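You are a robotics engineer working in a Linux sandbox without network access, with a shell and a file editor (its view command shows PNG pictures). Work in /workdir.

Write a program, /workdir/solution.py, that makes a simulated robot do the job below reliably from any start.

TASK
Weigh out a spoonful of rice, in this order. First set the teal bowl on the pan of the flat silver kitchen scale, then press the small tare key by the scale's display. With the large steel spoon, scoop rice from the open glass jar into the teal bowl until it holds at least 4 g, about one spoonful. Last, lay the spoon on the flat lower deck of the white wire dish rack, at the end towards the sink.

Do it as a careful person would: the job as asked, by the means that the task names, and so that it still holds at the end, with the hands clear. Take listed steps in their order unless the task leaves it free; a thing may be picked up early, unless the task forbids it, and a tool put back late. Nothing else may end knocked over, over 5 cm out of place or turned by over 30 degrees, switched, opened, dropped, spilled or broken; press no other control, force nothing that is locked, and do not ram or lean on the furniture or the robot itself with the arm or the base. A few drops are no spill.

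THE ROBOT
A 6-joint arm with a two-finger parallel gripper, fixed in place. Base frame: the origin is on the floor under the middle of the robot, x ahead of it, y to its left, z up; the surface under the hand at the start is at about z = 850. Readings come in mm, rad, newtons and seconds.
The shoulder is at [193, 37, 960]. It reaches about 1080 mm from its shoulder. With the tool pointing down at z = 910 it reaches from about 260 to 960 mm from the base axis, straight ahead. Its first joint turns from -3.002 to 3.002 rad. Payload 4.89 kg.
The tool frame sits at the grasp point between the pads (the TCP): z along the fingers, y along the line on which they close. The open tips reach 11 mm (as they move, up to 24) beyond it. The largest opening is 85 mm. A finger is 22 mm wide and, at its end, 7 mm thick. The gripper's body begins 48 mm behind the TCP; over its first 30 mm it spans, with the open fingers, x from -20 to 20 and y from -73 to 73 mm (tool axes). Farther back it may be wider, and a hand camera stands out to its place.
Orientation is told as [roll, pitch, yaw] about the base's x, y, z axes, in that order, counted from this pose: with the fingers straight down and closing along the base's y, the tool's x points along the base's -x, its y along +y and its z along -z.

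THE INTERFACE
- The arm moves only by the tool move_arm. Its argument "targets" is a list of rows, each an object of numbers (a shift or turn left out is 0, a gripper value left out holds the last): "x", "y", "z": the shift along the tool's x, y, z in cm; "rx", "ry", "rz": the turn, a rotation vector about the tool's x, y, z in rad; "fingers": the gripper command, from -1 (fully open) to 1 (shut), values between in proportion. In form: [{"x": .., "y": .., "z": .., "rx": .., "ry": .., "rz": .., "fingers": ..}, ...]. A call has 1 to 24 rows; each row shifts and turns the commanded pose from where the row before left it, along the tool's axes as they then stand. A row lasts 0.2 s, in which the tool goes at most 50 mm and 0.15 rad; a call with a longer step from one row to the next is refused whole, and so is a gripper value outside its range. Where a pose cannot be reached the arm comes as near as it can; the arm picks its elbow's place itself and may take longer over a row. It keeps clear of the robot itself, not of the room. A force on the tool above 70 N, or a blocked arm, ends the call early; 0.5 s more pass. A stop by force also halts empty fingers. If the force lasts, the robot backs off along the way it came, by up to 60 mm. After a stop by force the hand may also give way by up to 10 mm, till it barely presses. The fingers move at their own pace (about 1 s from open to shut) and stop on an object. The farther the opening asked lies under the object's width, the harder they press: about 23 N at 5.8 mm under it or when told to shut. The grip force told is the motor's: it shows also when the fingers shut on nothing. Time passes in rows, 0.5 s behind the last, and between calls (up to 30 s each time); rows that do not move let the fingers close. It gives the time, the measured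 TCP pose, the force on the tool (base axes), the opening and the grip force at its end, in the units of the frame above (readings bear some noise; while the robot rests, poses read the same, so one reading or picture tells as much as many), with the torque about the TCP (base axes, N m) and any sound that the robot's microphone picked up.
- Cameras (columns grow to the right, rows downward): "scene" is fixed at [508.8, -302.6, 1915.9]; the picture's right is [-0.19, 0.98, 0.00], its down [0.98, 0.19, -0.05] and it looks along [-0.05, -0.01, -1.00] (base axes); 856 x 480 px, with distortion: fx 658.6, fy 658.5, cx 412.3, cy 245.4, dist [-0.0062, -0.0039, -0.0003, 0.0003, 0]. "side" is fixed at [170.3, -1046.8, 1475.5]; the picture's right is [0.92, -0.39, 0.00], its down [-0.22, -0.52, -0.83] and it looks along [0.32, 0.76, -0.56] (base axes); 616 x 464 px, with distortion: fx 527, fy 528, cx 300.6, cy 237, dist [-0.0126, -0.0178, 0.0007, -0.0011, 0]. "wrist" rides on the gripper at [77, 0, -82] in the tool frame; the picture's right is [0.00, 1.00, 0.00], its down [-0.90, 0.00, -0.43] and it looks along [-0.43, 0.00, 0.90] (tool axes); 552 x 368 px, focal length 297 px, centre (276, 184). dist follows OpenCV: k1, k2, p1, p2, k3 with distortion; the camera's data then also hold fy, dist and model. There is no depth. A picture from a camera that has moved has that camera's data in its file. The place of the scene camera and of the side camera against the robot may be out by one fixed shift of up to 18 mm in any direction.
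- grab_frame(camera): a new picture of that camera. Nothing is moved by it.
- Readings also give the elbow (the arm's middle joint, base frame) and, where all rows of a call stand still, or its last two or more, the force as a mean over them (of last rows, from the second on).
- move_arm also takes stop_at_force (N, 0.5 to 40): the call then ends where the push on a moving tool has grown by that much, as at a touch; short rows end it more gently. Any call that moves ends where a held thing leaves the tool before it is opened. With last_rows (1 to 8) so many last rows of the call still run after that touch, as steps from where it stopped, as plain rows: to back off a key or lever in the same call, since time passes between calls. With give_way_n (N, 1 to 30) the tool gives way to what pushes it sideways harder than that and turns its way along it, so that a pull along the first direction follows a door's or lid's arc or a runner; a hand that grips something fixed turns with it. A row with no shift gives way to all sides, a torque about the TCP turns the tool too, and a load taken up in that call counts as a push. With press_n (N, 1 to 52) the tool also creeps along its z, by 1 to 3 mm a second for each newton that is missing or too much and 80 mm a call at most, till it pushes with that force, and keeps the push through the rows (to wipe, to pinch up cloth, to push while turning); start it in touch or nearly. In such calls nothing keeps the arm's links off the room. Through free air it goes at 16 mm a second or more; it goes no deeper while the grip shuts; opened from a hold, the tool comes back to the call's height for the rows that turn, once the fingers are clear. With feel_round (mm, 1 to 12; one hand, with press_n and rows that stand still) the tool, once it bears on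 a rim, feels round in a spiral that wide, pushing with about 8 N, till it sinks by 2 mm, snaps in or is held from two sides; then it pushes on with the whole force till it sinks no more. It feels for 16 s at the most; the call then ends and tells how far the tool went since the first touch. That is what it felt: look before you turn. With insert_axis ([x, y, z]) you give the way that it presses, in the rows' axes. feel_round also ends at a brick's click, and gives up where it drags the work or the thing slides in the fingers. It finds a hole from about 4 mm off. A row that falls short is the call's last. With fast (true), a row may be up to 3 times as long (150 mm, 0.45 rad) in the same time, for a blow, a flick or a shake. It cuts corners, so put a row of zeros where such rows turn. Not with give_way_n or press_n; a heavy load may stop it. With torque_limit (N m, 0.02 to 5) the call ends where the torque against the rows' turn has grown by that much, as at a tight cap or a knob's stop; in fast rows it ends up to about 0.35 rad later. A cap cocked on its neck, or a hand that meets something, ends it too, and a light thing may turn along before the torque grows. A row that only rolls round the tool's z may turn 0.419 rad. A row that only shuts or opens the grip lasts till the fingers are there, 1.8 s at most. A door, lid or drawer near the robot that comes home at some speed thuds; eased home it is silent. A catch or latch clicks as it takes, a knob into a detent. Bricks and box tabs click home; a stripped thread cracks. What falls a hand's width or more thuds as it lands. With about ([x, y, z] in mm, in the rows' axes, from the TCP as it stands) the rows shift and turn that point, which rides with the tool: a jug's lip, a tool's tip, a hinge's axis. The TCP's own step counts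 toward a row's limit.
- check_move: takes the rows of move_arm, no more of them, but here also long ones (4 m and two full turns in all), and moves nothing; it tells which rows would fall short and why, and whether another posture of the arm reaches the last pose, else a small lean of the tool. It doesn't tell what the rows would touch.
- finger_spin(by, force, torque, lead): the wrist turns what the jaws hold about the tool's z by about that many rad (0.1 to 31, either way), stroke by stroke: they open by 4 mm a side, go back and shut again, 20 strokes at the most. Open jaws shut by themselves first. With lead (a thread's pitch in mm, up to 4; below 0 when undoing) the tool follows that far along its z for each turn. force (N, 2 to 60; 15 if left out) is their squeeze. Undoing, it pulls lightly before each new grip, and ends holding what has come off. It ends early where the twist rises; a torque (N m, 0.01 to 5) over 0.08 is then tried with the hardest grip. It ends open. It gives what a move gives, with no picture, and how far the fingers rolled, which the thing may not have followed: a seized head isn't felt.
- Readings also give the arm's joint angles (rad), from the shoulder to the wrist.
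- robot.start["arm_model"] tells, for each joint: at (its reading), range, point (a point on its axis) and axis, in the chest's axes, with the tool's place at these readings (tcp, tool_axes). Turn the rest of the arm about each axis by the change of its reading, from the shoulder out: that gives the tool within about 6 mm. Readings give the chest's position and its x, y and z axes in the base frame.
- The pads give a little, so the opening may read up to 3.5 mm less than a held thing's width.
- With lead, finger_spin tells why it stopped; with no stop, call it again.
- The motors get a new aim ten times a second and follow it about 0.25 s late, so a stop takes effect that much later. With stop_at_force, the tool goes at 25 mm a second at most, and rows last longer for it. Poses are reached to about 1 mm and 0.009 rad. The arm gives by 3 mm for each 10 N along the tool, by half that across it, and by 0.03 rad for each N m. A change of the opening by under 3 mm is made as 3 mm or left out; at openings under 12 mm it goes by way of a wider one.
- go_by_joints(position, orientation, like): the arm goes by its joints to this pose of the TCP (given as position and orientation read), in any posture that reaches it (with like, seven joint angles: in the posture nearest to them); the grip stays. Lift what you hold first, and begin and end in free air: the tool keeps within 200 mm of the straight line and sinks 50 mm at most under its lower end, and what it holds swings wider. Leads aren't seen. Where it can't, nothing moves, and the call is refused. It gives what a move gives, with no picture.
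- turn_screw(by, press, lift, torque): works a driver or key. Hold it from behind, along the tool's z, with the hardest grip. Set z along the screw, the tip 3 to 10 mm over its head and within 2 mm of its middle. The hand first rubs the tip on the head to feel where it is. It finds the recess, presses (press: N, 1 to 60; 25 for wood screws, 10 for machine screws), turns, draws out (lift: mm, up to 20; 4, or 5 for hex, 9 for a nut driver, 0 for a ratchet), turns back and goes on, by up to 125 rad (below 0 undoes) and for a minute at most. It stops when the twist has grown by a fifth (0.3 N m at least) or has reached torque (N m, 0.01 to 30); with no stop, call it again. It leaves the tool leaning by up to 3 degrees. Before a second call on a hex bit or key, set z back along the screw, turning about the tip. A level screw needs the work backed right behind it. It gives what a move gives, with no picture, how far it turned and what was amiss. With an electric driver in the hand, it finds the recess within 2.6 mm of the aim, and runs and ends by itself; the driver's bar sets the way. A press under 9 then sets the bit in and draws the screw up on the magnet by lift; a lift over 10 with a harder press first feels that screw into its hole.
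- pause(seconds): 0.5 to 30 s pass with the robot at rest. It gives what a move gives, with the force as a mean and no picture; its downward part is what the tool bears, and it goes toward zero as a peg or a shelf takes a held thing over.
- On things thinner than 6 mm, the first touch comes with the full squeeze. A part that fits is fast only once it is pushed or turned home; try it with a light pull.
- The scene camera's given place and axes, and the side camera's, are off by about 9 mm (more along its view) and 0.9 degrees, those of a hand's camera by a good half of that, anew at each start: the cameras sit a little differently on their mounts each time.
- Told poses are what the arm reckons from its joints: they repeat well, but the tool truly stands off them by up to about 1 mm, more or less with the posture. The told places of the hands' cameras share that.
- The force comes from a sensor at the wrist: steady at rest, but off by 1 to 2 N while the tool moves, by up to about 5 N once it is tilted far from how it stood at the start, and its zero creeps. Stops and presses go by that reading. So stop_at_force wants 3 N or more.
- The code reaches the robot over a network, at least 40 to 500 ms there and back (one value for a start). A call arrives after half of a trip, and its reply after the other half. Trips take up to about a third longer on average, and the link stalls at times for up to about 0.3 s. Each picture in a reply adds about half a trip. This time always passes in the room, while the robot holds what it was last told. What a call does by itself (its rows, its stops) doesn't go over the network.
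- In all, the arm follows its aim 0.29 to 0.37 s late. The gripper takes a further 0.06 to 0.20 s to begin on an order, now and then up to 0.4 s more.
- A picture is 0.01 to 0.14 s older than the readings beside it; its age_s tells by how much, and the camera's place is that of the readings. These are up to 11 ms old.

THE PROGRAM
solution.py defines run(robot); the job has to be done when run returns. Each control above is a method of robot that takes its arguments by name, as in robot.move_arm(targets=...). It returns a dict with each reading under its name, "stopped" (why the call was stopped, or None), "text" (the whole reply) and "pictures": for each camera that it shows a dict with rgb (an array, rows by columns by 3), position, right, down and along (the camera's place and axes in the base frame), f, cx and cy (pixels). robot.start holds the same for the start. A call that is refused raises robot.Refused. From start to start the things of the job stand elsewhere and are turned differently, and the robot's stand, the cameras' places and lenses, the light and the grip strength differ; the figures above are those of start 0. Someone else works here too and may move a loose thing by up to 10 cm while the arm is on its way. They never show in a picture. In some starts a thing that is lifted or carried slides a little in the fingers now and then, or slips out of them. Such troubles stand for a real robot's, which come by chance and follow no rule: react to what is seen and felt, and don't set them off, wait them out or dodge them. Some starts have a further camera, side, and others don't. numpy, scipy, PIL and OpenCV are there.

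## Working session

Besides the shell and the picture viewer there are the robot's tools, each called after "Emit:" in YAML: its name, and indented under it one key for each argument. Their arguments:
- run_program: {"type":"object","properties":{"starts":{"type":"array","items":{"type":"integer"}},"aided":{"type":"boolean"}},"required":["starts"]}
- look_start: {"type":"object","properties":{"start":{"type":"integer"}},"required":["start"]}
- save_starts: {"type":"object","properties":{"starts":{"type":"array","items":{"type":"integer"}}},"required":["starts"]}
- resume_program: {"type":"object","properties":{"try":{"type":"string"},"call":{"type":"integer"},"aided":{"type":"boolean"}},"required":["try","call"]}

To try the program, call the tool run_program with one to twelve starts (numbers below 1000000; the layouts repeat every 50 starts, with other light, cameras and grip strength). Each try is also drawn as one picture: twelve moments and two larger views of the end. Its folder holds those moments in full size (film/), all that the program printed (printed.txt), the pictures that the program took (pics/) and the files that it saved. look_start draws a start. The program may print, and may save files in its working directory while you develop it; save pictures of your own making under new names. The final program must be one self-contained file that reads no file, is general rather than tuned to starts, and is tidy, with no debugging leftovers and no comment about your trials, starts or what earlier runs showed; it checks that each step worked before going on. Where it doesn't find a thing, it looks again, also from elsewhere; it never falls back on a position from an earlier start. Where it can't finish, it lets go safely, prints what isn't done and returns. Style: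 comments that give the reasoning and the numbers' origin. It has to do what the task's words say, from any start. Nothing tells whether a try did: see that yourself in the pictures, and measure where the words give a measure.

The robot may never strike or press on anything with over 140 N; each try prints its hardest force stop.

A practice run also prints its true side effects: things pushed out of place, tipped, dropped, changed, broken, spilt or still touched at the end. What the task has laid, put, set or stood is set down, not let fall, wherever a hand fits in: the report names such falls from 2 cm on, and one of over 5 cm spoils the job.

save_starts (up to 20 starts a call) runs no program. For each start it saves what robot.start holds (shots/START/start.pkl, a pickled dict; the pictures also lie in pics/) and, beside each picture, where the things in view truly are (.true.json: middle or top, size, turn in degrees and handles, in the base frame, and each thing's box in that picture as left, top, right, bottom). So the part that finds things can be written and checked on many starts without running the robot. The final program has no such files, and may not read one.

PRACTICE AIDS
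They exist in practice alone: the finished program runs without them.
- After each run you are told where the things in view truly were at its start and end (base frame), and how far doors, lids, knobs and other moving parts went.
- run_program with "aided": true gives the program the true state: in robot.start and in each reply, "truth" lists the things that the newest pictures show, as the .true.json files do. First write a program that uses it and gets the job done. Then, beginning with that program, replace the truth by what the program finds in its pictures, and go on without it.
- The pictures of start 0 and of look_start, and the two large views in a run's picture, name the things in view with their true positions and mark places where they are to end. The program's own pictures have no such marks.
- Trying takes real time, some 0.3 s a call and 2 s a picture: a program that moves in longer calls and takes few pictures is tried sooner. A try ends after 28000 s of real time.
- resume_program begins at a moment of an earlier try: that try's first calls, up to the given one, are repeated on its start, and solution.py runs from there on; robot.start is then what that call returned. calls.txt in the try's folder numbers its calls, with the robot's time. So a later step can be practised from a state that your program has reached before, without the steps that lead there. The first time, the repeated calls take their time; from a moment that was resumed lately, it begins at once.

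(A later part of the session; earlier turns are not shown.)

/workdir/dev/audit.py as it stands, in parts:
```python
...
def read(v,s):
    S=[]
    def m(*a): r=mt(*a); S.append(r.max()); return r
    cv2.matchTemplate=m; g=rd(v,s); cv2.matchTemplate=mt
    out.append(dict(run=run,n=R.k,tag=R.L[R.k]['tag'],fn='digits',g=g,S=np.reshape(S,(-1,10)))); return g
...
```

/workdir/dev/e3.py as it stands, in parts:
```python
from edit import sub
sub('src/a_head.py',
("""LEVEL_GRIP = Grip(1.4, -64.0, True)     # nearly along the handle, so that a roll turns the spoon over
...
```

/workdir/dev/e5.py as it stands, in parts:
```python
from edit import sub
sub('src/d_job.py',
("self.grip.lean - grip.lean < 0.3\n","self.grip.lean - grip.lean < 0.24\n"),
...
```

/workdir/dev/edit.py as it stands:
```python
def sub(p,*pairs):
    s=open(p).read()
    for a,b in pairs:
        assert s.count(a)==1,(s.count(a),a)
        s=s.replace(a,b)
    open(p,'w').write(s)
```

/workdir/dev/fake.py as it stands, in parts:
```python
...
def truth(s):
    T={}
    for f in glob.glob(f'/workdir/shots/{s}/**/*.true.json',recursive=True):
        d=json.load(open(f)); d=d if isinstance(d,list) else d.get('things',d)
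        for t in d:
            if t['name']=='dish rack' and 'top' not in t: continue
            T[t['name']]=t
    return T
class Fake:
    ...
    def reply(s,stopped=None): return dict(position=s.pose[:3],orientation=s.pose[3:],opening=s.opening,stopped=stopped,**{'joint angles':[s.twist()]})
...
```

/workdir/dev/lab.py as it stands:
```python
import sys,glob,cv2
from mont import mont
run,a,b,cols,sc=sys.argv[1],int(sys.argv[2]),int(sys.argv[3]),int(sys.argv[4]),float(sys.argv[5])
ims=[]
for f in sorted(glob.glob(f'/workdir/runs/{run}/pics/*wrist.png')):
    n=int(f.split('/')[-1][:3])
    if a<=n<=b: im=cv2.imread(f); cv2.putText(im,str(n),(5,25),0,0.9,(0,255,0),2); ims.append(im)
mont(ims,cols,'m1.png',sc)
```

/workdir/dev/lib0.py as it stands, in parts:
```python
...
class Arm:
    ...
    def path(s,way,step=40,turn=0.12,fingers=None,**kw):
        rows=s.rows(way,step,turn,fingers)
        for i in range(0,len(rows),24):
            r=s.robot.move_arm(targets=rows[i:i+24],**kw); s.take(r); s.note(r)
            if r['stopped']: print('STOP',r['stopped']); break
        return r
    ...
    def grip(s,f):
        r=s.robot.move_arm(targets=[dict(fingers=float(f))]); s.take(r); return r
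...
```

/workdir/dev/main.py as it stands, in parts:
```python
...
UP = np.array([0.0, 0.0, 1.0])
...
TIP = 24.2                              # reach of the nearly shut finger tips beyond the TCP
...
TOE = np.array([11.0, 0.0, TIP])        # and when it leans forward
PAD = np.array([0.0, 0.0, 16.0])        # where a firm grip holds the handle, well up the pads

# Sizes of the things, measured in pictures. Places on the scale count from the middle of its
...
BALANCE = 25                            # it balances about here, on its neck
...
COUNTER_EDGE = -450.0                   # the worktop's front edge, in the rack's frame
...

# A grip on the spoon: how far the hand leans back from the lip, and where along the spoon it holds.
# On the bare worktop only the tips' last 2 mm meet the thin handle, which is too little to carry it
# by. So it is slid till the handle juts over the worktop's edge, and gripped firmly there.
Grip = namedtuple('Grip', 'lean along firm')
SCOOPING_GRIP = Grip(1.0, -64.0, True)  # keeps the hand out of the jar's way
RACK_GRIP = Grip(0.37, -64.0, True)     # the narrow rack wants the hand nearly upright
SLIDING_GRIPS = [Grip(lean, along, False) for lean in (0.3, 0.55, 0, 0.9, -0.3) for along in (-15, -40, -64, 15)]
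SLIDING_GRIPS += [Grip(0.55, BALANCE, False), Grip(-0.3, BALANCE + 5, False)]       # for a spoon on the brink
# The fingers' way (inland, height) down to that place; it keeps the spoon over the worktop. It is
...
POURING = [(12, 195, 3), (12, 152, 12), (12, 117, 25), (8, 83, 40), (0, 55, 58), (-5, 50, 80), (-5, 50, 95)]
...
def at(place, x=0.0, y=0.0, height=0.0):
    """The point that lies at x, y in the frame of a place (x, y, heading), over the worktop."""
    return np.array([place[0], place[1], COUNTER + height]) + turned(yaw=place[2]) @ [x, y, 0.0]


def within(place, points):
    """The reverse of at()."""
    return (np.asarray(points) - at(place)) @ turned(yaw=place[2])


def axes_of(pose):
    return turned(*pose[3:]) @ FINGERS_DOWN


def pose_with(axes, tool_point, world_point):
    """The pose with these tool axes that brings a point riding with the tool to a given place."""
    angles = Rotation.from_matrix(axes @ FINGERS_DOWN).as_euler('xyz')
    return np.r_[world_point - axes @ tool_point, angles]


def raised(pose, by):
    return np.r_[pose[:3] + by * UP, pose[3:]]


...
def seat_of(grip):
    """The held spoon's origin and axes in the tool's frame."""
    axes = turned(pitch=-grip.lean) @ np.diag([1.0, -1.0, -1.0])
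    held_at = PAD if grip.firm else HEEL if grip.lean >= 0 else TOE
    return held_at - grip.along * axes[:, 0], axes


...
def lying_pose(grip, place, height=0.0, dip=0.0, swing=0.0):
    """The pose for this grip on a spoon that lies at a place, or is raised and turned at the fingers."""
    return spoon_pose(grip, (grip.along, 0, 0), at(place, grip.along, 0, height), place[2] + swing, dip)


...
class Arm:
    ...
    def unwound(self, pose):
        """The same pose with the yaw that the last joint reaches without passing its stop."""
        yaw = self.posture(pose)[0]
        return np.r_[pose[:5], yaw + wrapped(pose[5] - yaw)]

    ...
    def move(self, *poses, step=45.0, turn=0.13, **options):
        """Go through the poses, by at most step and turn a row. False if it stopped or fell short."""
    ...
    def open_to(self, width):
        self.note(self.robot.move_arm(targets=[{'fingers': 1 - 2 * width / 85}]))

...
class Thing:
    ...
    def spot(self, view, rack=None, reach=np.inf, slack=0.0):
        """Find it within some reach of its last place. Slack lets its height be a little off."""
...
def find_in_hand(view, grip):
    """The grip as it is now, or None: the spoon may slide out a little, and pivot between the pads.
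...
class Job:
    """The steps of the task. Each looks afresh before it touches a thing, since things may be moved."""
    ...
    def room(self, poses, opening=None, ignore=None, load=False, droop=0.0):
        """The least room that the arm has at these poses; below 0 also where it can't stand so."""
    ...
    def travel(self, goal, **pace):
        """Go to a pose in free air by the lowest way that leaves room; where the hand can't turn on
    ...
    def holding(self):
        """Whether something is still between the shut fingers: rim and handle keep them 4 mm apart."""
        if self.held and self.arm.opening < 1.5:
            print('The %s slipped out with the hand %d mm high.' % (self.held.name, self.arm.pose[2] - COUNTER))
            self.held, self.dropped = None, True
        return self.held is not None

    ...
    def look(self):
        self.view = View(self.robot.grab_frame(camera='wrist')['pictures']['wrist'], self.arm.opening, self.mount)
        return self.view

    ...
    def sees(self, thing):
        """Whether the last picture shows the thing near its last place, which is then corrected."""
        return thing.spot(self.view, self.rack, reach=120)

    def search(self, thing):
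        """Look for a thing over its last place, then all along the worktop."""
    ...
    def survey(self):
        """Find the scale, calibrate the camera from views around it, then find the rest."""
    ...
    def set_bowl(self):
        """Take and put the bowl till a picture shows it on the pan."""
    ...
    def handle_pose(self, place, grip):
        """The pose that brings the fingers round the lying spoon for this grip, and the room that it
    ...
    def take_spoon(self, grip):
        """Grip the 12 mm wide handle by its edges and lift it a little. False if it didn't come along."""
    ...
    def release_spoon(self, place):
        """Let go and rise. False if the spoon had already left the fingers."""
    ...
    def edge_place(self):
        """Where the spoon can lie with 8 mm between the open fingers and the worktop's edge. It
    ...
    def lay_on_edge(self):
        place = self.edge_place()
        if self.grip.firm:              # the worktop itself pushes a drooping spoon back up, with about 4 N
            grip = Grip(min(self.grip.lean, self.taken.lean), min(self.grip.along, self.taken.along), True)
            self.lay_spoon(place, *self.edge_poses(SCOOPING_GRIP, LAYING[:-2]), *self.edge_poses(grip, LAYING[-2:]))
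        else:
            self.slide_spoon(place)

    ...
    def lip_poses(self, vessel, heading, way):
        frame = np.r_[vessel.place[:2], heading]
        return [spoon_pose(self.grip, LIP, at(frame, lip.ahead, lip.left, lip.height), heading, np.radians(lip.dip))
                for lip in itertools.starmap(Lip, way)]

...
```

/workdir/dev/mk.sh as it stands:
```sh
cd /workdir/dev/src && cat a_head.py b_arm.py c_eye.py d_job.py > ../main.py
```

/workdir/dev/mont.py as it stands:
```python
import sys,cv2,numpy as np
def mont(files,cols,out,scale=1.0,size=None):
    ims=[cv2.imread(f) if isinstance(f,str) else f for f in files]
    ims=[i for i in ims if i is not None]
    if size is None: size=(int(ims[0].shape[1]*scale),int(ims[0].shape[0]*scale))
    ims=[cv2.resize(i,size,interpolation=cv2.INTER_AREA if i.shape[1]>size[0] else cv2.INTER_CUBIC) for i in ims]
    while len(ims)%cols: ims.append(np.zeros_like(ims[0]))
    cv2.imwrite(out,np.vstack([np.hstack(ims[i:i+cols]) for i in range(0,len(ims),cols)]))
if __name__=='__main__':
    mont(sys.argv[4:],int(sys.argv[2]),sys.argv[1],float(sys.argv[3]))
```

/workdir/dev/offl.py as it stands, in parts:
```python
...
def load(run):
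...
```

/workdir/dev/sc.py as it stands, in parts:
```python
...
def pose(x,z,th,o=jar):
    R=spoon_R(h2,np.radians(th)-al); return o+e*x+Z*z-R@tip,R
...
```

View /workdir/dev/m2.png

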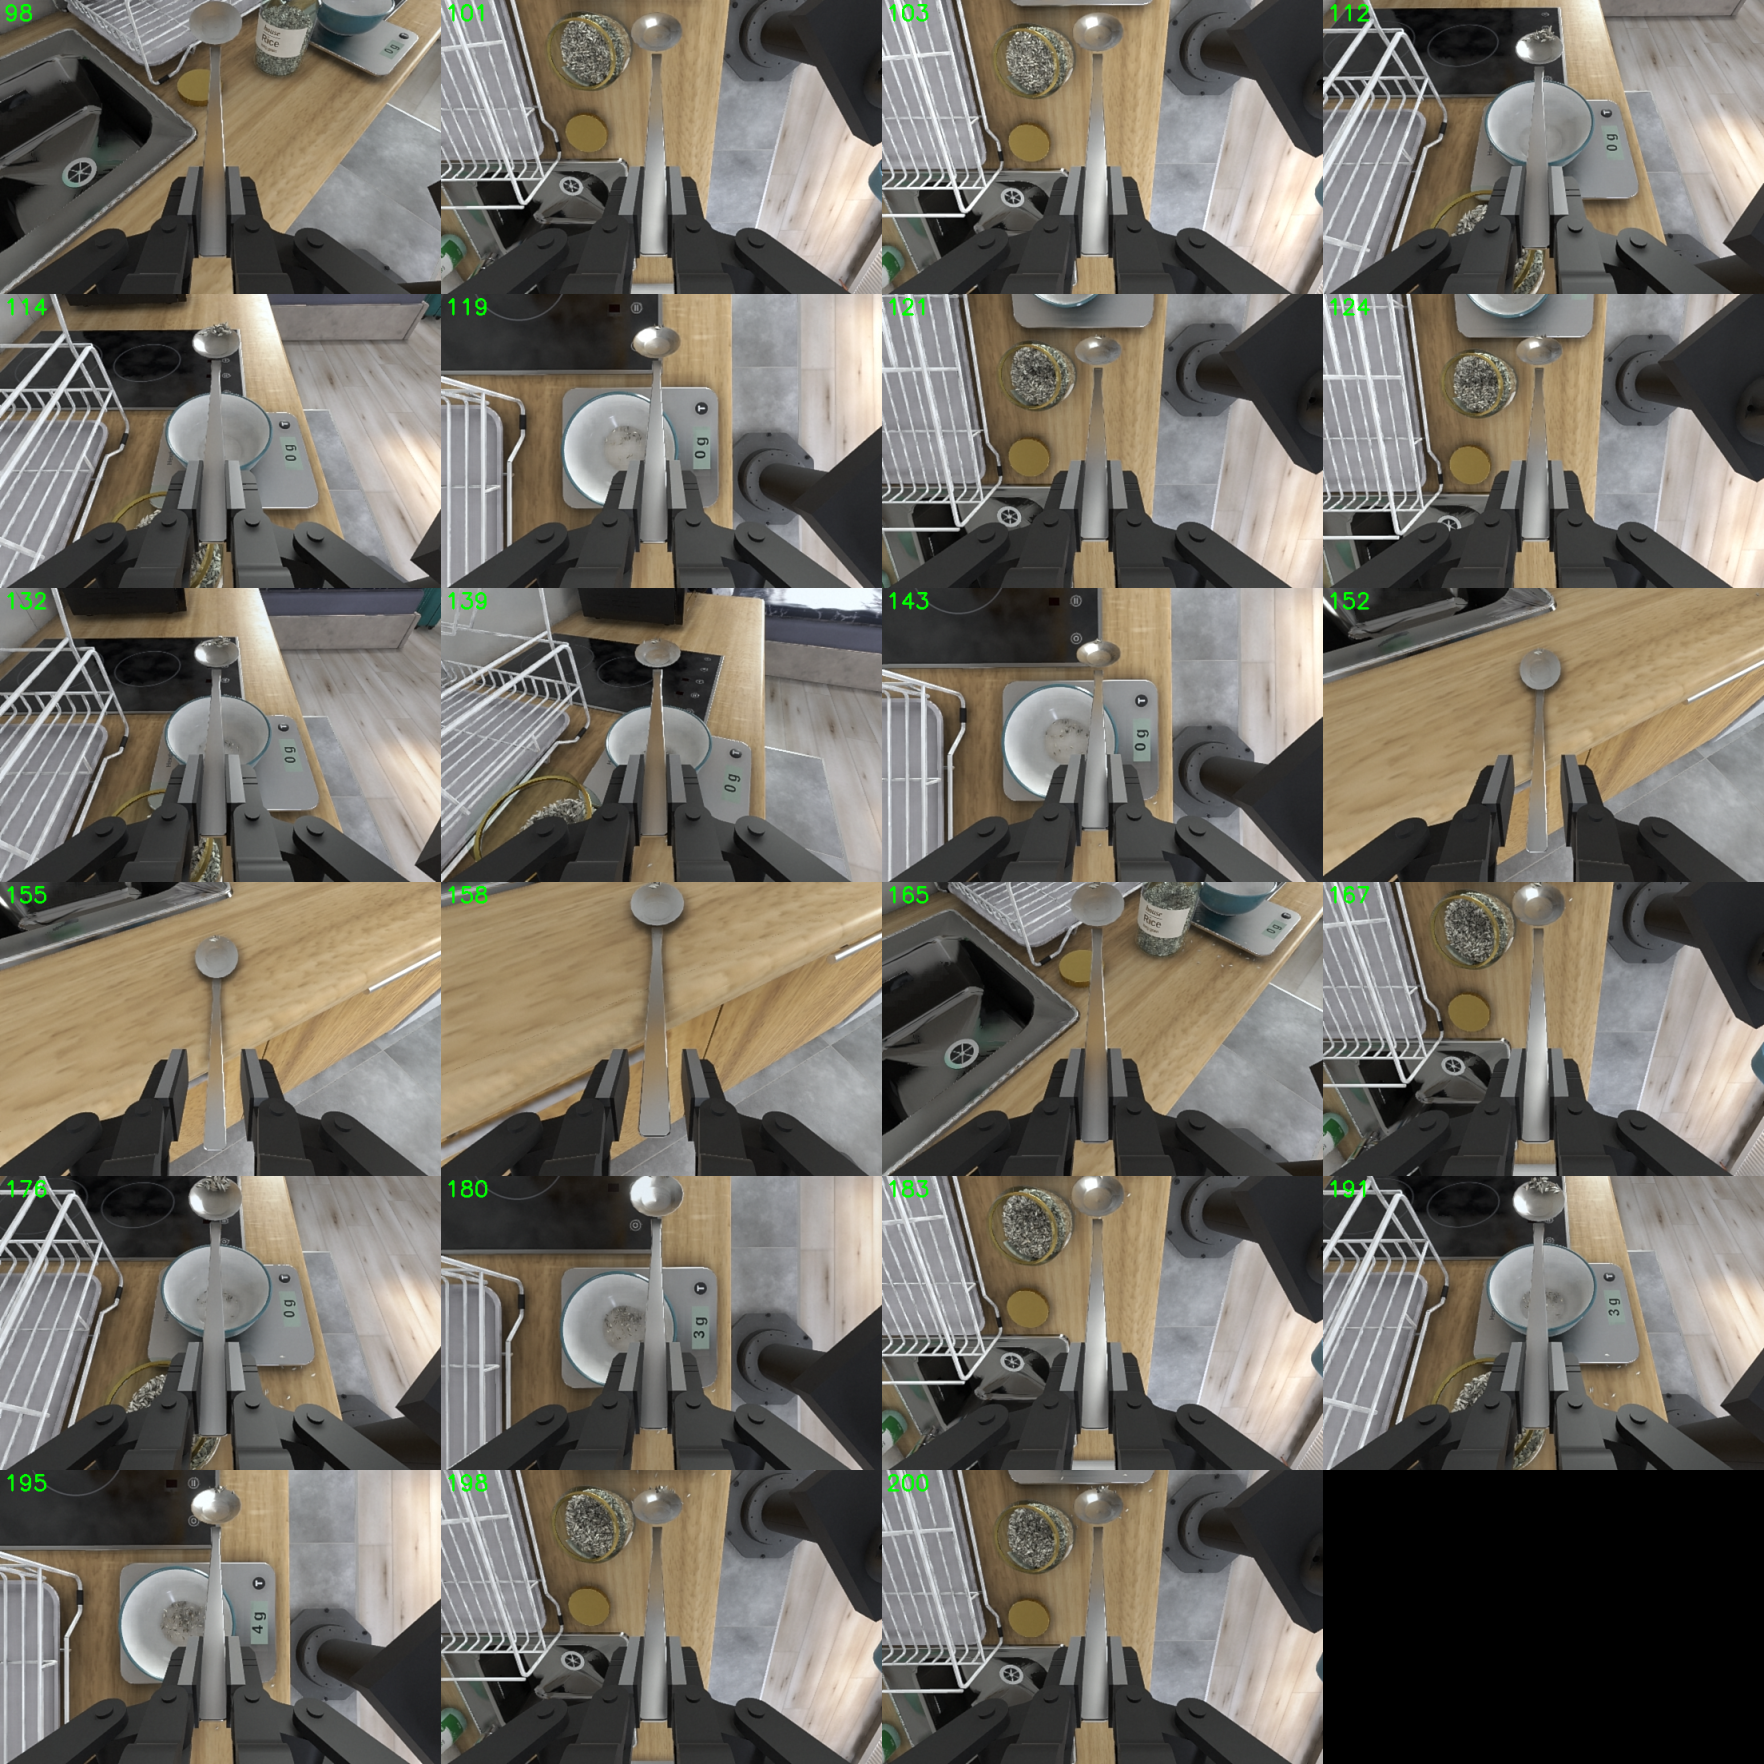

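View /workdir/dev/m1.png

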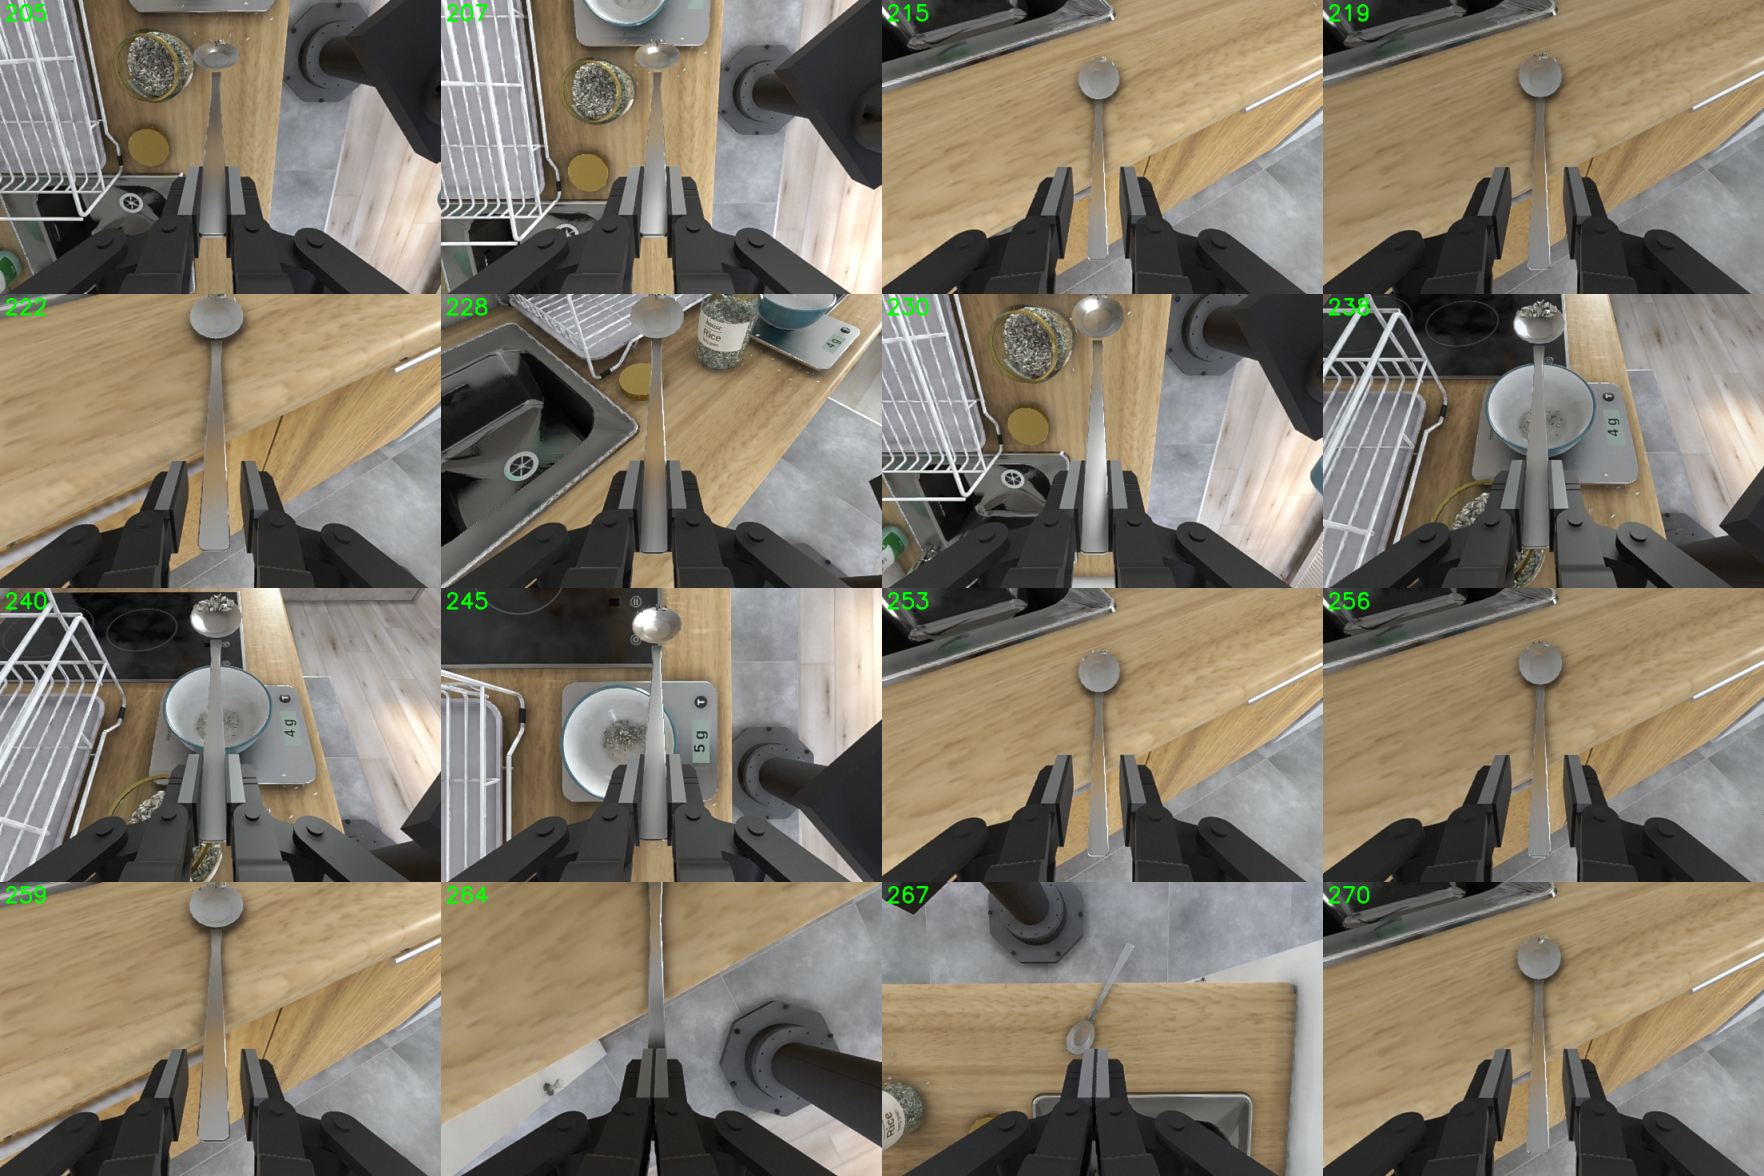

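```bash
cd /workdir/dev; cat offl.py; cat fake.py | head -90; cat ../runs/080_start214/pics/132_wrist.json
```

```text
"""Views of an unlogged run, from its pictures."""
import json,cv2,numpy as np,glob,pickle
from main import *
def load(run):
    D=f'/workdir/runs/{run}/pics/'; ns=[int(f[-13:-10]) for f in sorted(glob.glob(D+'*_wrist.png'))]
    def V(n,op,m):
        j=json.load(open(D+'%03d_wrist.json'%n)); j['rgb']=cv2.imread(D+'%03d_wrist.png'%n)[...,::-1].copy(); return View(j,op,m)
    vs=[V(n,85,np.zeros(6)) for n in ns[1:13]]
    k=next(i for i,v in enumerate(vs) if v.tool[0][2]<1170); vs=vs[k:k+6]
    m=calibrated(vs)
    for v in vs: v.remount(m)
    sc=Thing('scale',SCALE,0.3,turns=True); sc.spot(vs[1]); rack=np.r_[at(sc.place,*RACK_FROM_SCALE)[:2],sc.place[2]]
    trials = grid(*(around(*axis) for axis in zip(rack, (60, 60, 0.06), (3, 3, 0.02))))
    rack,_,s=fit(vs[-2:],RACK,trials,(3,3,0.02,0,0),1.5); assert s>0.2
    return ns,(lambda n,op: V(n,op,m)),rack[:3].astype(float),m
"""Logic and kinematics check with a stand-in robot: no physics, truth instead of pictures."""
import pickle,json,glob,sys,inspect,numpy as np,main as M,io,contextlib,collections
from main import *
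def truth(s):
    T={}
    for f in glob.glob(f'/workdir/shots/{s}/**/*.true.json',recursive=True):
        d=json.load(open(f)); d=d if isinstance(d,list) else d.get('things',d)
        for t in d:
            if t['name']=='dish rack' and 'top' not in t: continue
            T[t['name']]=t
    return T
class Fake:
    class Refused(Exception): pass
    def __init__(s,k,rng,shift):
        s.start=pickle.load(open(f'/workdir/shots/{k}/start.pkl','rb')); T=truth(k); s.rng=rng
        s.pose=np.r_[s.start['position'],s.start['orientation']]; s.opening=85; s.t=0; s.grams=0; s.held=None; s.droop=0
        sc=np.r_[T['kitchen scale pan']['top'][:2],np.radians(T['kitchen scale pan']['yaw']+90)]; s.rack=np.r_[at(sc,295,248)[:2],sc[2]]
        g=lambda n,d:np.r_[T[n]['centre'][:2],np.radians(T[n]['yaw']) if n=='spoon' else 0] if n in T else np.r_[at(sc,*d)[:2],0]
        s.P={'scale':sc,'teal bowl':g('bowl',(-40,590)),'jar':g('rice jar',(0,180)),'lid':g('lid',(91,310)),'spoon':g('spoon',(-60,320))}
        s.moved=None
        if shift:
            for _ in range(200):
                n=rng.choice(['teal bowl','jar','spoon']); old=s.P[n].copy(); s.P[n]=old+rng.uniform(50,100)*towards(rng.uniform(0,7))
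                if s.valid(): s.moved=n,within(sc,at(s.P[n]))[:2].round(); break
                s.P[n]=old
        s.low=(99,'')
    def valid(s):
        sc=s.P['scale']; D={'teal bowl':[(0,68)],'jar':[(0,45)],'lid':[(0,39)],'spoon':[(-88,7),(-45,7),(0,7),(67,25)]}
        B={n:[(within(sc,at(s.P[n],x))[:2],r) for x,r in v] for n,v in D.items()}
        for n,v in B.items():
            for p,r in v:
                if n!='lid' and (p[0]<-150+r*0.6 or p[0]>145-r or p[1]<88+r or p[1]>740-r or (p[1]>380-r and p[0]>40-r*0.6)): return False
                if any(np.linalg.norm(p-q)<r+u+3 for m,w in B.items() if m!=n for q,u in w): return False
        return True
    def reply(s,stopped=None): return dict(position=s.pose[:3],orientation=s.pose[3:],opening=s.opening,stopped=stopped,**{'joint angles':[s.twist()]})
    def twist(s):
        w=s.pose[:3]-242*axes_of(s.pose)[:,2]-s.job.arm.shoulder; return wrapped(np.arctan2(w[1],w[0])-np.arcsin(134/np.hypot(*w[:2]))-s.job.arm.posture(s.pose)[0])
    def move_arm(s,targets,**kw):
        who=[f.function for f in inspect.stack(0)[1:7]]; s.t+=0.7
        for r in targets:
            if 'fingers' in r:
                s.opening=(1-r['fingers'])*42.5; s.t+=1
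                if s.held and s.opening>20:
                    if s.held=='spoon': s.P['spoon']=s.job.spoon.place.copy()
                    else: s.P[s.held]=s.job.bowl.place.copy()
                    s.held=None; s.droop=0
                if s.opening<1 and 'take_bowl' in who: s.held='teal bowl'; s.opening=5
                if s.opening<1 and 'take_spoon' in who: s.held='spoon'; s.opening=12
                continue
            R=axes_of(s.pose); d=np.array([r.get(k,0) for k in 'xyz'])*10; w=[r.get(k,0) for k in('rx','ry','rz')]
            assert np.linalg.norm(d)<=50 and np.linalg.norm(w)<=(0.15 if len(r)>1 else 0.419)
            s.pose=pose_with(R@Rotation.from_rotvec(w).as_matrix(),np.zeros(3),s.pose[:3]+R@d); s.t+=max(0.2,np.linalg.norm(d)/25*('stop_at_force' in kw))
            if s.job.rack is not None:
                g=s.job.room([s.pose],ignore=s.job.bowl if 'take_bowl' in who or 'put_bowl' in who else None)
                if g<s.low[0]: s.low=(round(g),'/'.join(who[::-1][-5:-1]))
            if s.held=='spoon' and s.rng.random()<0.015: s.droop+=0.06
            h=s.pose[:3]+axes_of(s.pose)@HEEL
            if 'touch' in who and 'take_spoon' in who and h[2]<850.7 and within(s.rack,h)[0]>-450: return s.reply('touch')
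        if 'tare' in who and 'touch' in who: s.tared=True
        if 'pour' in who and 'travel' not in who: s.grams+=0.6
        return s.reply()
    def grab_frame(s,camera):
        R=axes_of(s.pose); A=R@CAMERA_AXES; s.t+=0.3
        return {'pictures':{'wrist':dict(rgb=np.zeros((368,552,3),np.uint8),f=296.7,cx=276,cy=184,position=s.pose[:3]+R@CAMERA_AT,right=A[:,0],down=A[:,1],along=A[:,2])}}
def trial(k,seed):
    F=Fake(k,np.random.default_rng(seed*100+k),seed>0); log=collections.Counter()
    def spot(self,view,rack=None,reach=np.inf,slack=0):
        p=F.P[self.name]; t=np.r_[p,18*(self.name=='teal bowl' and flat_distance(p,F.P['scale'])<30),0]
        vis=[np.isfinite(view.votes(q,t[None],1.0,WORKTOP)).mean() for q in self.parts]
        if (min(vis)<0.3 and not(self.place is not None and apart(p,self.place)<5)) or np.mean(vis)<0.5 or (self.place is not None and flat_distance(p,self.place)>reach): log['miss '+self.name]+=1; return False
        self.place=p.copy(); return True
    Thing.spot=spot; M.calibrated=lambda v:np.zeros(6); M.fit=lambda *a,**k:(np.r_[F.rack,0,0],1,1)
    M.read_display=lambda v,sc:int(F.grams)+260*(not F.tared); F.tared=False; M.find_in_hand=lambda v,g:g._replace(lean=F.job.taken[0]+F.droop)
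    M.face_down=lambda v,p:log.update(['fd']) or log['fd']==1
    init=Job.__init__
    def ini(self,r): init(self,r); F.job=self; self.dropped=k%2==0
    Job.__init__=ini; ts=Job.take_spoon
    def take(self,g): log['take']+=1; return ts(self,g)
    bw=Job.best_way
    def best(self,w,wanted,droop=0.0):
        r=bw(self,w,wanted,droop); log['noway%d'%wanted]+=r is None; return r
    Job.best_way=best; Job.take_spoon=take; o=io.StringIO()
    with contextlib.redirect_stdout(o): M.run(F)
    Job.__init__=init; Job.take_spoon=ts; Job.best_way=bw
    print(k,seed,F.moved,o.getvalue().split('\n')[-2],round(F.t),F.low,dict(+log),flush=True)
if __name__=='__main__':
    for seed in eval(sys.argv[1]):
        for k in eval(sys.argv[2]): trial(k,seed)
{"position": [453.5, -339.7, 1156.0], "right": [-0.7572, 0.6532, -0.0042], "down": [0.4863, 0.5593, -0.6713], "along": [-0.4362, -0.5103, -0.7412], "f": 296.7, "cx": 276.0, "cy": 184.0, "age_s": 0.043}
```

```bash
cd /workdir/dev; cat > t214.py <<'E'
import offl,pickle
from main import *
ns,V,rack,m=offl.load('080_start214')
class R: start=pickle.load(open('/workdir/shots/14/start.pkl','rb'))
J=Job(R); J.rack=rack; J.mount=m; print(rack,J.arm.shoulder)
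print(J.scale.spot(V(119,12),rack),J.jar.spot(V(124,12),rack),J.lid.spot(V(124,12),rack),J.bowl.spot(V(119,12),rack))
g=SCOOPING_GRIP
for n in (98,101,103,112,114,121,124,132,139):
    g2=find_in_hand(V(n,12),g); print(n,g2); g=g2 or g
    if n==132: g132=g
v=V(132,12); J.held=J.spoon; J.taken=SCOOPING_GRIP; J.grip=g132; J.arm.opening=12
J.arm.pose=J.arm.unwound(pose_with(v.tool[1],np.zeros(3),v.tool[0])); print(J.arm.pose)
J.view=v; print('sees',J.sees(J.bowl),J.bowl.place)
for d in (0,0.3,-0.3,0.6,-0.6,0.9,1.2):
    h=rack[2]-np.pi/2+d; P=J.lip_poses(J.bowl,h,POURING); print(d,round(J.room(P,ignore=J.bowl)),[round(J.room([p],ignore=J.bowl)) for p in P], round(J.room(P[:1],load=True,droop=.15)))
v=V(139,12); print(pose_with(v.tool[1],np.zeros(3),v.tool[0]))
E
python3 t214.py
```

```text
[ 699.46926996 -502.46406774    5.57028121] [ 6.0e+01 -1.0e-01  9.6e+02]
True True True True
98 Grip(lean=1.0078438560263705, along=np.float64(-64.0), firm=True)
101 Grip(lean=1.0679669363286675, along=np.float64(-64.5), firm=True)
103 Grip(lean=1.0650613307595471, along=np.float64(-64.0), firm=True)
112 Grip(lean=1.1793656879112016, along=np.float64(-66.5), firm=True)
114 Grip(lean=1.17923289775164, along=np.float64(-65.25), firm=True)
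121 Grip(lean=1.2359266322690206, along=np.float64(-66.25), firm=True)
124 Grip(lean=1.2335034239605747, along=np.float64(-64.5), firm=True)
132 Grip(lean=1.288907423769347, along=np.float64(-64.5), firm=True)
139 Grip(lean=1.2880994298954063, along=np.float64(-64.5), firm=True)
[ 4.23603249e+02 -3.75004967e+02  1.05385833e+03 -1.10424599e-02
  1.18099795e+00  8.48736573e-01]
sees True [ 317.0548028  -499.56339608    0.        ]
0 -100 [-100, 22, 22, 24, 40, 75, 75] -100
0.3 34 [48, 34, 34, 37, 50, 86, 67] 48
-0.3 22 [39, 22, 22, 24, 39, 68, 87] 38
0.6 56 [79, 70, 67, 66, 69, 94, 56] 78
-0.6 -19 [-16, -19, -19, -10, 19, 67, 102] -16
0.9 -100 [-100, -100, -100, -100, -100, -100, -100] -100
1.2 -100 [-100, -100, -100, 130, 118, 75, 9] -100
[ 3.81641749e+02 -3.50508631e+02  1.05332517e+03  1.31451397e-02
  1.23533381e+00  1.17459727e+00]
```

```bash
cd /workdir/dev; tail -48 ../runs/080_start211/calls.txt | tr '\n' ';'; ls ../runs/080_start211/pics/*wrist.png | tail -14 | sed 's/.*pics.//' | tr '\n' ' '; python3 lab.py 080_start211 185 300 4 0.7; echo; grep -H "slipped" ../runs/*/printed.txt | sed 's/..\/runs\///; s/\/printed.txt:The//; s/slipped out with the hand//; s/ mm high.//' | tr '\n' ';'; ls exp_*.py; ls ../runs | tail -60 | tr '\n' ' '
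```

```text
146 329.6 s move_arm;147 334.1 s move_arm;148 339.9 s move_arm;149 343.8 s move_arm;150 345.5 s move_arm;151 349.1 s move_arm;152 349.4 s grab_frame;153 355.5 s move_arm;154 357.5 s move_arm;155 360.2 s move_arm;156 360.6 s grab_frame;157 366.8 s move_arm;158 372.5 s move_arm;159 378.2 s move_arm;160 380.8 s move_arm;161 382.1 s move_arm;162 383.8 s move_arm;163 384.1 s grab_frame;164 386.5 s move_arm;165 388.0 s move_arm;166 388.3 s grab_frame;167 390.1 s move_arm;168 392.3 s move_arm;169 392.6 s grab_frame;170 395.6 s move_arm;171 397.1 s move_arm;172 398.6 s move_arm;173 399.3 s move_arm;174 399.6 s grab_frame;175 402.1 s move_arm;176 404.4 s move_arm;177 404.7 s grab_frame;178 406.4 s move_arm;179 408.6 s move_arm;180 408.9 s grab_frame;181 411.8 s move_arm;182 413.3 s move_arm;183 414.8 s move_arm;184 416.8 s move_arm;185 419.3 s move_arm;186 419.6 s grab_frame;187 424.4 s move_arm;188 424.9 s grab_frame;189 426.6 s move_arm;190 431.3 s move_arm;191 433.1 s move_arm;192 433.4 s grab_frame;193 435.2 s move_arm;172_wrist.png 177_wrist.png 179_wrist.png 187_wrist.png 192_wrist.png 200_wrist.png 203_wrist.png 206_wrist.png 211_wrist.png 215_wrist.png 218_wrist.png 224_wrist.png 227_wrist.png 231_wrist.png 
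038_start33 spoon  281;038_start34 spoon  29;038_start34 spoon  45;044_start19 spoon  29;044_start19 spoon  29;044_start19 spoon  29;044_start19 spoon  29;044_start19 spoon  29;044_start19 spoon  29;044_start19 spoon  35;044_start19 spoon  29;044_start19 spoon  46;044_start19 spoon  29;044_start19 spoon  29;044_start30 spoon  29;044_start30 spoon  30;044_start30 spoon  29;044_start30 spoon  189;044_start30 spoon  29;044_start30 spoon  45;044_start30 spoon  45;044_start30 spoon  29;044_start30 spoon  29;044_start30 spoon  29;044_start30 spoon  189;044_start30 spoon  29;044_start30 spoon  29;044_start30 spoon  29;044_start30 spoon  29;044_start30 spoon  45;044_start30 spoon  29;044_start30 spoon  63;044_start58 spoon  34;044_start58 spoon  46;044_start58 spoon  46;044_start58 spoon  29;044_start58 spoon  29;044_start58 spoon  62;044_start58 spoon  30;044_start58 spoon  29;044_start58 spoon  30;044_start58 spoon  30;044_start58 spoon  62;044_start58 spoon  29;056_start105 spoon  115;056_start110 spoon  30;056_start121 spoon  30;057_start173 spoon  29;057_start185 spoon  30;057_start185 spoon  30;057_start185 spoon  29;058_start41 spoon  181;058_start44 spoon  39;058_start44 spoon  168;058_start46 spoon  29;058_start46 spoon  30;058_start46 spoon  212;058_start47 spoon  205;065_start203 spoon  44;065_start203 spoon  30;065_start205 spoon  30;065_start205 spoon  30;065_start205 spoon  198;067_start205 spoon  26;067_start205 spoon  30;070_start205 spoon  30;071_start205 spoon  30;076_start205 spoon  198;076_start205 spoon  30;076_start205 spoon  30;076_start205 spoon  30;076_start205 spoon  30;078_start205 spoon  38;078_start205 spoon  30;079_start205 spoon  31;080_start210 spoon  29;080_start210 spoon  44;080_start211 spoon  45;080_start211 spoon  136;080_start212 spoon  30;080_start214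 spoon  44;exp_30.py
exp_44.py
exp_brink.py
exp_deep.py
exp_drop.py
exp_fd.py
exp_flat.py
exp_kick.py
exp_lift.py
exp_piv.py
exp_rel.py
exp_scoop.py
057_start166 057_start168 057_start172 057_start173 057_start177 057_start179 057_start181 057_start185 057_start187 057_start189 058_start40 058_start41 058_start42 058_start43 058_start44 058_start45 058_start46 058_start47 058_start48 058_start49 059_start44 060_start47 061_start44 062_start44 063_start44 064_start44 065_start200 065_start201 065_start202 065_start203 065_start204 065_start205 065_start206 065_start207 065_start208 065_start209 066_start205 067_start205 068_start205 069_start205 070_start205 071_start205 072_start205 073_start205 074_start205 075_start205 076_start205 077_start205 078_start205 079_start205 080_start210 080_start211 080_start212 080_start213 080_start214 080_start215 080_start216 080_start217 080_start218 080_start219 
```

View /workdir/dev/m1.png

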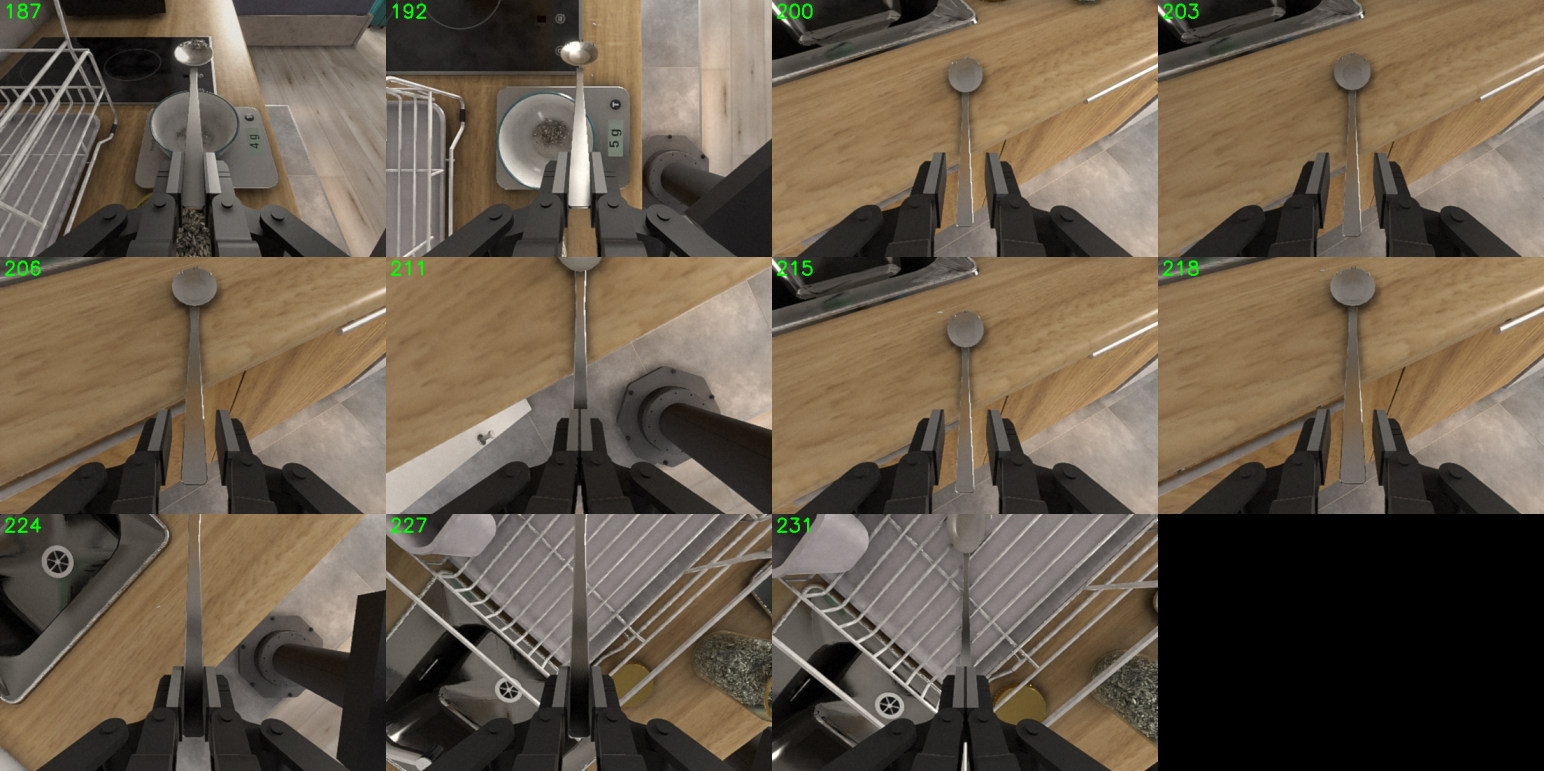

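```bash
cd /workdir/dev; cat ../runs/044_start19/solution.py | head -50; cat ../runs/044_start30/printed.txt | cut -c1-130 | head -50; cat ../runs/060_start47/solution.py | head -40;  cat ../runs/060_start47/printed.txt | cut -c1-200 | head -40
```

```text
import sys; sys.path.insert(0,'/workdir/dev')
import harness,pickle
from main import *
def go(robot):
    J=Job(robot); arm=J.arm; J.survey(); J.set_bowl(); out=[]
    def st():
        s=robot.truth['spoon']; return [*within(J.rack,s['centre']),s['yaw']-np.degrees(J.rack[2]),s['tilt'],arm.reply['wrist_force'][2]]
    for k in range(30):
        J.hold_spoon(RACK_GRIP)
        place=np.r_[at(J.rack,-360,190)[:2],J.rack[2]-1.1]
        v=k%3
        down=lying_pose(RACK_GRIP,place,20-1.5*(v>0),dip=0.13,roll=0.42)
        if not J.travel(raised(down,30),step=30): continue
        arm.move(down,step=5,stop_at_force=15)
        if v: arm.move(raised(arm.pose,2.5))
        if not J.holding(): arm.rise(60); continue
        a=st(); arm.open_to(24 if v<2 else 16); b=st(); J.held=None; J.spoon.place=place; arm.open_to(24); arm.rise(60); c=st(); arm.rise(100)
        out.append((v,a,b,c)); pickle.dump(out,open('kick.pkl','wb'))
def run(robot): harness.go(robot,go)
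NOTE 2 go/survey/move out of reach, approached as far as the arm can  would meet the robot's body; short by 8.0 mm and 0.087 rad)
STOP 46 go/hold_spoon/lay_on_edge/slide_spoon/move stopped in row 9: the held thing left the tool; the commanded pose is now the m
The spoon slipped out with the hand 29 mm high.
STOP 91 go/hold_spoon/lay_on_edge/slide_spoon/move stopped in row 4: the held thing left the tool; the commanded pose is now the m
The spoon slipped out with the hand 30 mm high.
STOP 103 go/hold_spoon/lay_on_edge/slide_spoon/move stopped in row 12: the held thing left the tool; the commanded pose is now the
The spoon slipped out with the hand 29 mm high.
STOP 233 go/hold_spoon/take_spoon/move stopped in row 3: the held thing left the tool; the commanded pose is now the measured one
STOP 392 go/hold_spoon/lift_spoon/<genexpr>/travel/move stopped in row 7: the held thing left the tool; the commanded pose is now 
The spoon slipped out with the hand 189 mm high.
STOP 474 go/hold_spoon/lay_on_edge/slide_spoon/move stopped in row 7: the held thing left the tool; the commanded pose is now the 
The spoon slipped out with the hand 29 mm high.
STOP 500 go/hold_spoon/lift_spoon/<genexpr>/travel/move stopped in row 5: the held thing left the tool; the commanded pose is now 
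The spoon slipped out with the hand 45 mm high.
STOP 525 go/hold_spoon/lift_spoon/<genexpr>/travel/move stopped in row 5: the held thing left the tool; the commanded pose is now 
The spoon slipped out with the hand 45 mm high.
STOP 656 go/hold_spoon/take_spoon/move stopped in row 3: the held thing left the tool; the commanded pose is now the measured one
STOP 727 go/hold_spoon/lay_on_edge/slide_spoon/move stopped in row 11: the held thing left the tool; the commanded pose is now the
The spoon slipped out with the hand 29 mm high.
STOP 739 go/hold_spoon/lay_on_edge/slide_spoon/move stopped in row 12: the held thing left the tool; the commanded pose is now the
The spoon slipped out with the hand 29 mm high.
STOP 911 go/hold_spoon/lay_on_edge/slide_spoon/move stopped in row 12: the held thing left the tool; the commanded pose is now the
The spoon slipped out with the hand 29 mm high.
STOP 938 go/hold_spoon/lift_spoon/<genexpr>/travel/move stopped in row 7: the held thing left the tool; the commanded pose is now 
The spoon slipped out with the hand 189 mm high.
STOP 1018 go/hold_spoon/lay_on_edge/slide_spoon/move stopped in row 6: the held thing left the tool; the commanded pose is now the
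The spoon slipped out with the hand 29 mm high.
STOP 1030 go/hold_spoon/lay_on_edge/slide_spoon/move stopped in row 7: the held thing left the tool; the commanded pose is now the
The spoon slipped out with the hand 29 mm high.
STOP 1078 go/hold_spoon/lay_on_edge/slide_spoon/move stopped in row 7: the held thing left the tool; the commanded pose is now the
The spoon slipped out with the hand 29 mm high.
STOP 1268 go/hold_spoon/lay_on_edge/slide_spoon/move stopped in row 9: the held thing left the tool; the commanded pose is now the
The spoon slipped out with the hand 29 mm high.
STOP 1330 go/hold_spoon/lift_spoon/<genexpr>/travel/move stopped in row 5: the held thing left the tool; the commanded pose is now
The spoon slipped out with the hand 45 mm high.
STOP 1341 go/hold_spoon/lay_on_edge/slide_spoon/move stopped in row 13: the held thing left the tool; the commanded pose is now th
The spoon slipped out with the hand 29 mm high.
STOP 1370 go/travel/move stopped in row 8: the held thing left the tool; the commanded pose is now the measured one
The spoon slipped out with the hand 63 mm high.
calls 1371 pics 317 t 2136.2 real 6254
import numpy as np
def run(robot):
    for k in range(12):
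        g=robot.grab_frame(camera='wrist')
        s=[t for t in g.get('truth') or [] if t['name']=='spoon']
        r=robot.move_arm(targets=[{'z':0.5}]*2,stop_at_force=15)
        print(s and (s[0]['centre'],s[0]['yaw'],s[0]['tilt']),'->',round(r['position'][2]-850),r['wrist_force'],r['opening'],r['gripper_force'],r['stopped'],r.get('heard'))
        if r['opening']<1.5: break
([664.0, -558.0, 1060.0], -87.0, 8) -> 222 [0.5, 0.0, 0.2] 12.0 31.0 None None
([665.0, -560.0, 1051.0], -87.0, 8) -> 213 [0.4, 0.4, 0.7] 0.0 25.2 stopped in row 2: the held thing left the tool; the commanded pose is now the measured one thud
```

```bash
cd /workdir/dev; python3 - <<'E'
from edit import sub
sub('src/a_head.py',
("PAD = np.array([0.0, 0.0, 16.0])        # where a firm grip holds the handle, well up the pads\n",""),
("""# A grip on the spoon: how far the hand leans back from the lip, and where along the spoon it holds.
# On the bare worktop only the tips' last 2 mm meet the thin handle, which is too little to carry it
# by. So it is slid till the handle juts over the worktop's edge, and gripped firmly there.
Grip = namedtuple('Grip', 'lean along firm')
SCOOPING_GRIP = Grip(1.0, -64.0, True)  # keeps the hand out of the jar's way
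RACK_GRIP = Grip(0.37, -64.0, True)     # the narrow rack wants the hand nearly upright
SLIDING_GRIPS = [Grip(lean, along, False) for""","""# A grip on the spoon: how far the hand leans back from the lip, where along the spoon it holds, and how
# far up the pads. On the bare worktop only the tips' last 2 mm meet the thin handle, which is too little
# to carry it by. So it is slid till the handle juts over the worktop's edge, and gripped firmly there.
Grip = namedtuple('Grip', 'lean along depth')
SCOOPING_GRIP = Grip(1.0, -64.0, 8.2)   # keeps the hand out of the jar's way
RACK_GRIP = Grip(0.37, -64.0, 8.2)      # the narrow rack wants the hand nearly upright
SLIDING_GRIPS = [Grip(lean, along, 0) for"""),
("[Grip(0.55, BALANCE, False), Grip(-0.3, BALANCE + 5, False)]","[Grip(0.55, BALANCE, 0), Grip(-0.3, BALANCE + 5, 0)]"),
("held_at = PAD if grip.firm else","held_at = (TIP - grip.depth) * UP if grip.depth else"))
s=open('src/d_job.py').read().replace('grip.firm','grip.depth').replace("self.taken.along), True)","self.taken.along), self.grip.depth)")
open('src/d_job.py','w').write(s)
E
sh mk.sh; grep -n "PAD\|\.firm" main.py
cat > exp_grip.py <<'E'
import sys; sys.path.insert(0,'/workdir/dev')
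import harness,pickle
from main import *
V={'A':Grip(0.37,-64.,8.2),'B':Grip(0.42,-66.,18.)}
def go(robot):
    J=Job(robot); arm=J.arm; J.survey(); J.set_bowl(); out=[]
    def rel():
        J.look(); s=robot.truth['spoon']; return (axes_of(arm.pose).T@(np.array(s['centre'])-arm.pose[:3])-seat_of(J.taken)[0]).round().tolist(),s['tilt']
    def ready():
        for _ in range(6):
            if J.holding(): J.lay_on_edge()
            J.look()
            if not J.sees(J.spoon): J.search(J.spoon)
            if J.handle_pose(J.spoon.place,RACK_GRIP)[1]>5: return
            J.take_spoon(max(SLIDING_GRIPS,key=lambda g:min(18,J.handle_pose(J.spoon.place,g)[1])))
    first=int(J.rack[0])%2
    for k in range(10):
        v='AB'[(k+first)%2]; g=V[v]; ready(); t0=arm.reply.get('time_s'); ok=J.take_spoon(g); stage='take'
        e=J.edge_place(); y=within(J.rack,at(e))[1]
        P=lambda dy,h: lying_pose(g,np.r_[at(J.rack,COUNTER_EDGE+90,y+dy)[:2],J.rack[2]-0.8],h)
        if ok: stage='carry'; ok=arm.move(P(-55,30),P(-55,60),P(100,60),P(-55,60),P(100,60),P(-55,60),P(100,60),step=30) and J.holding()
        if ok: stage='slow'; ok=arm.move(P(-50,40),step=5,stop_at_force=15) and J.holding()
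        if ok: r=rel(); stage='lay'; ok=arm.move(lying_pose(g,e,40),step=30) and arm.move(lying_pose(g,e,1),step=8) and J.holding()
        out.append((v,r if ok else stage)); pickle.dump(out,open('grip.pkl','wb'))
        J.release_spoon(e); arm.open_to(26); J.travel(raised(lying_pose(SCOOPING_GRIP,e),50))
def run(robot):
    import io,contextlib
    o=io.StringIO()
    with contextlib.redirect_stdout(o): harness.go(robot,go)
    open('out.txt','w').write(o.getvalue())
E
cp main.py main_grip.py; sed -i 's/from main import/from main_grip import/' exp_grip.py; cp exp_grip.py ../solution.py; nproc
```

```text
2
```

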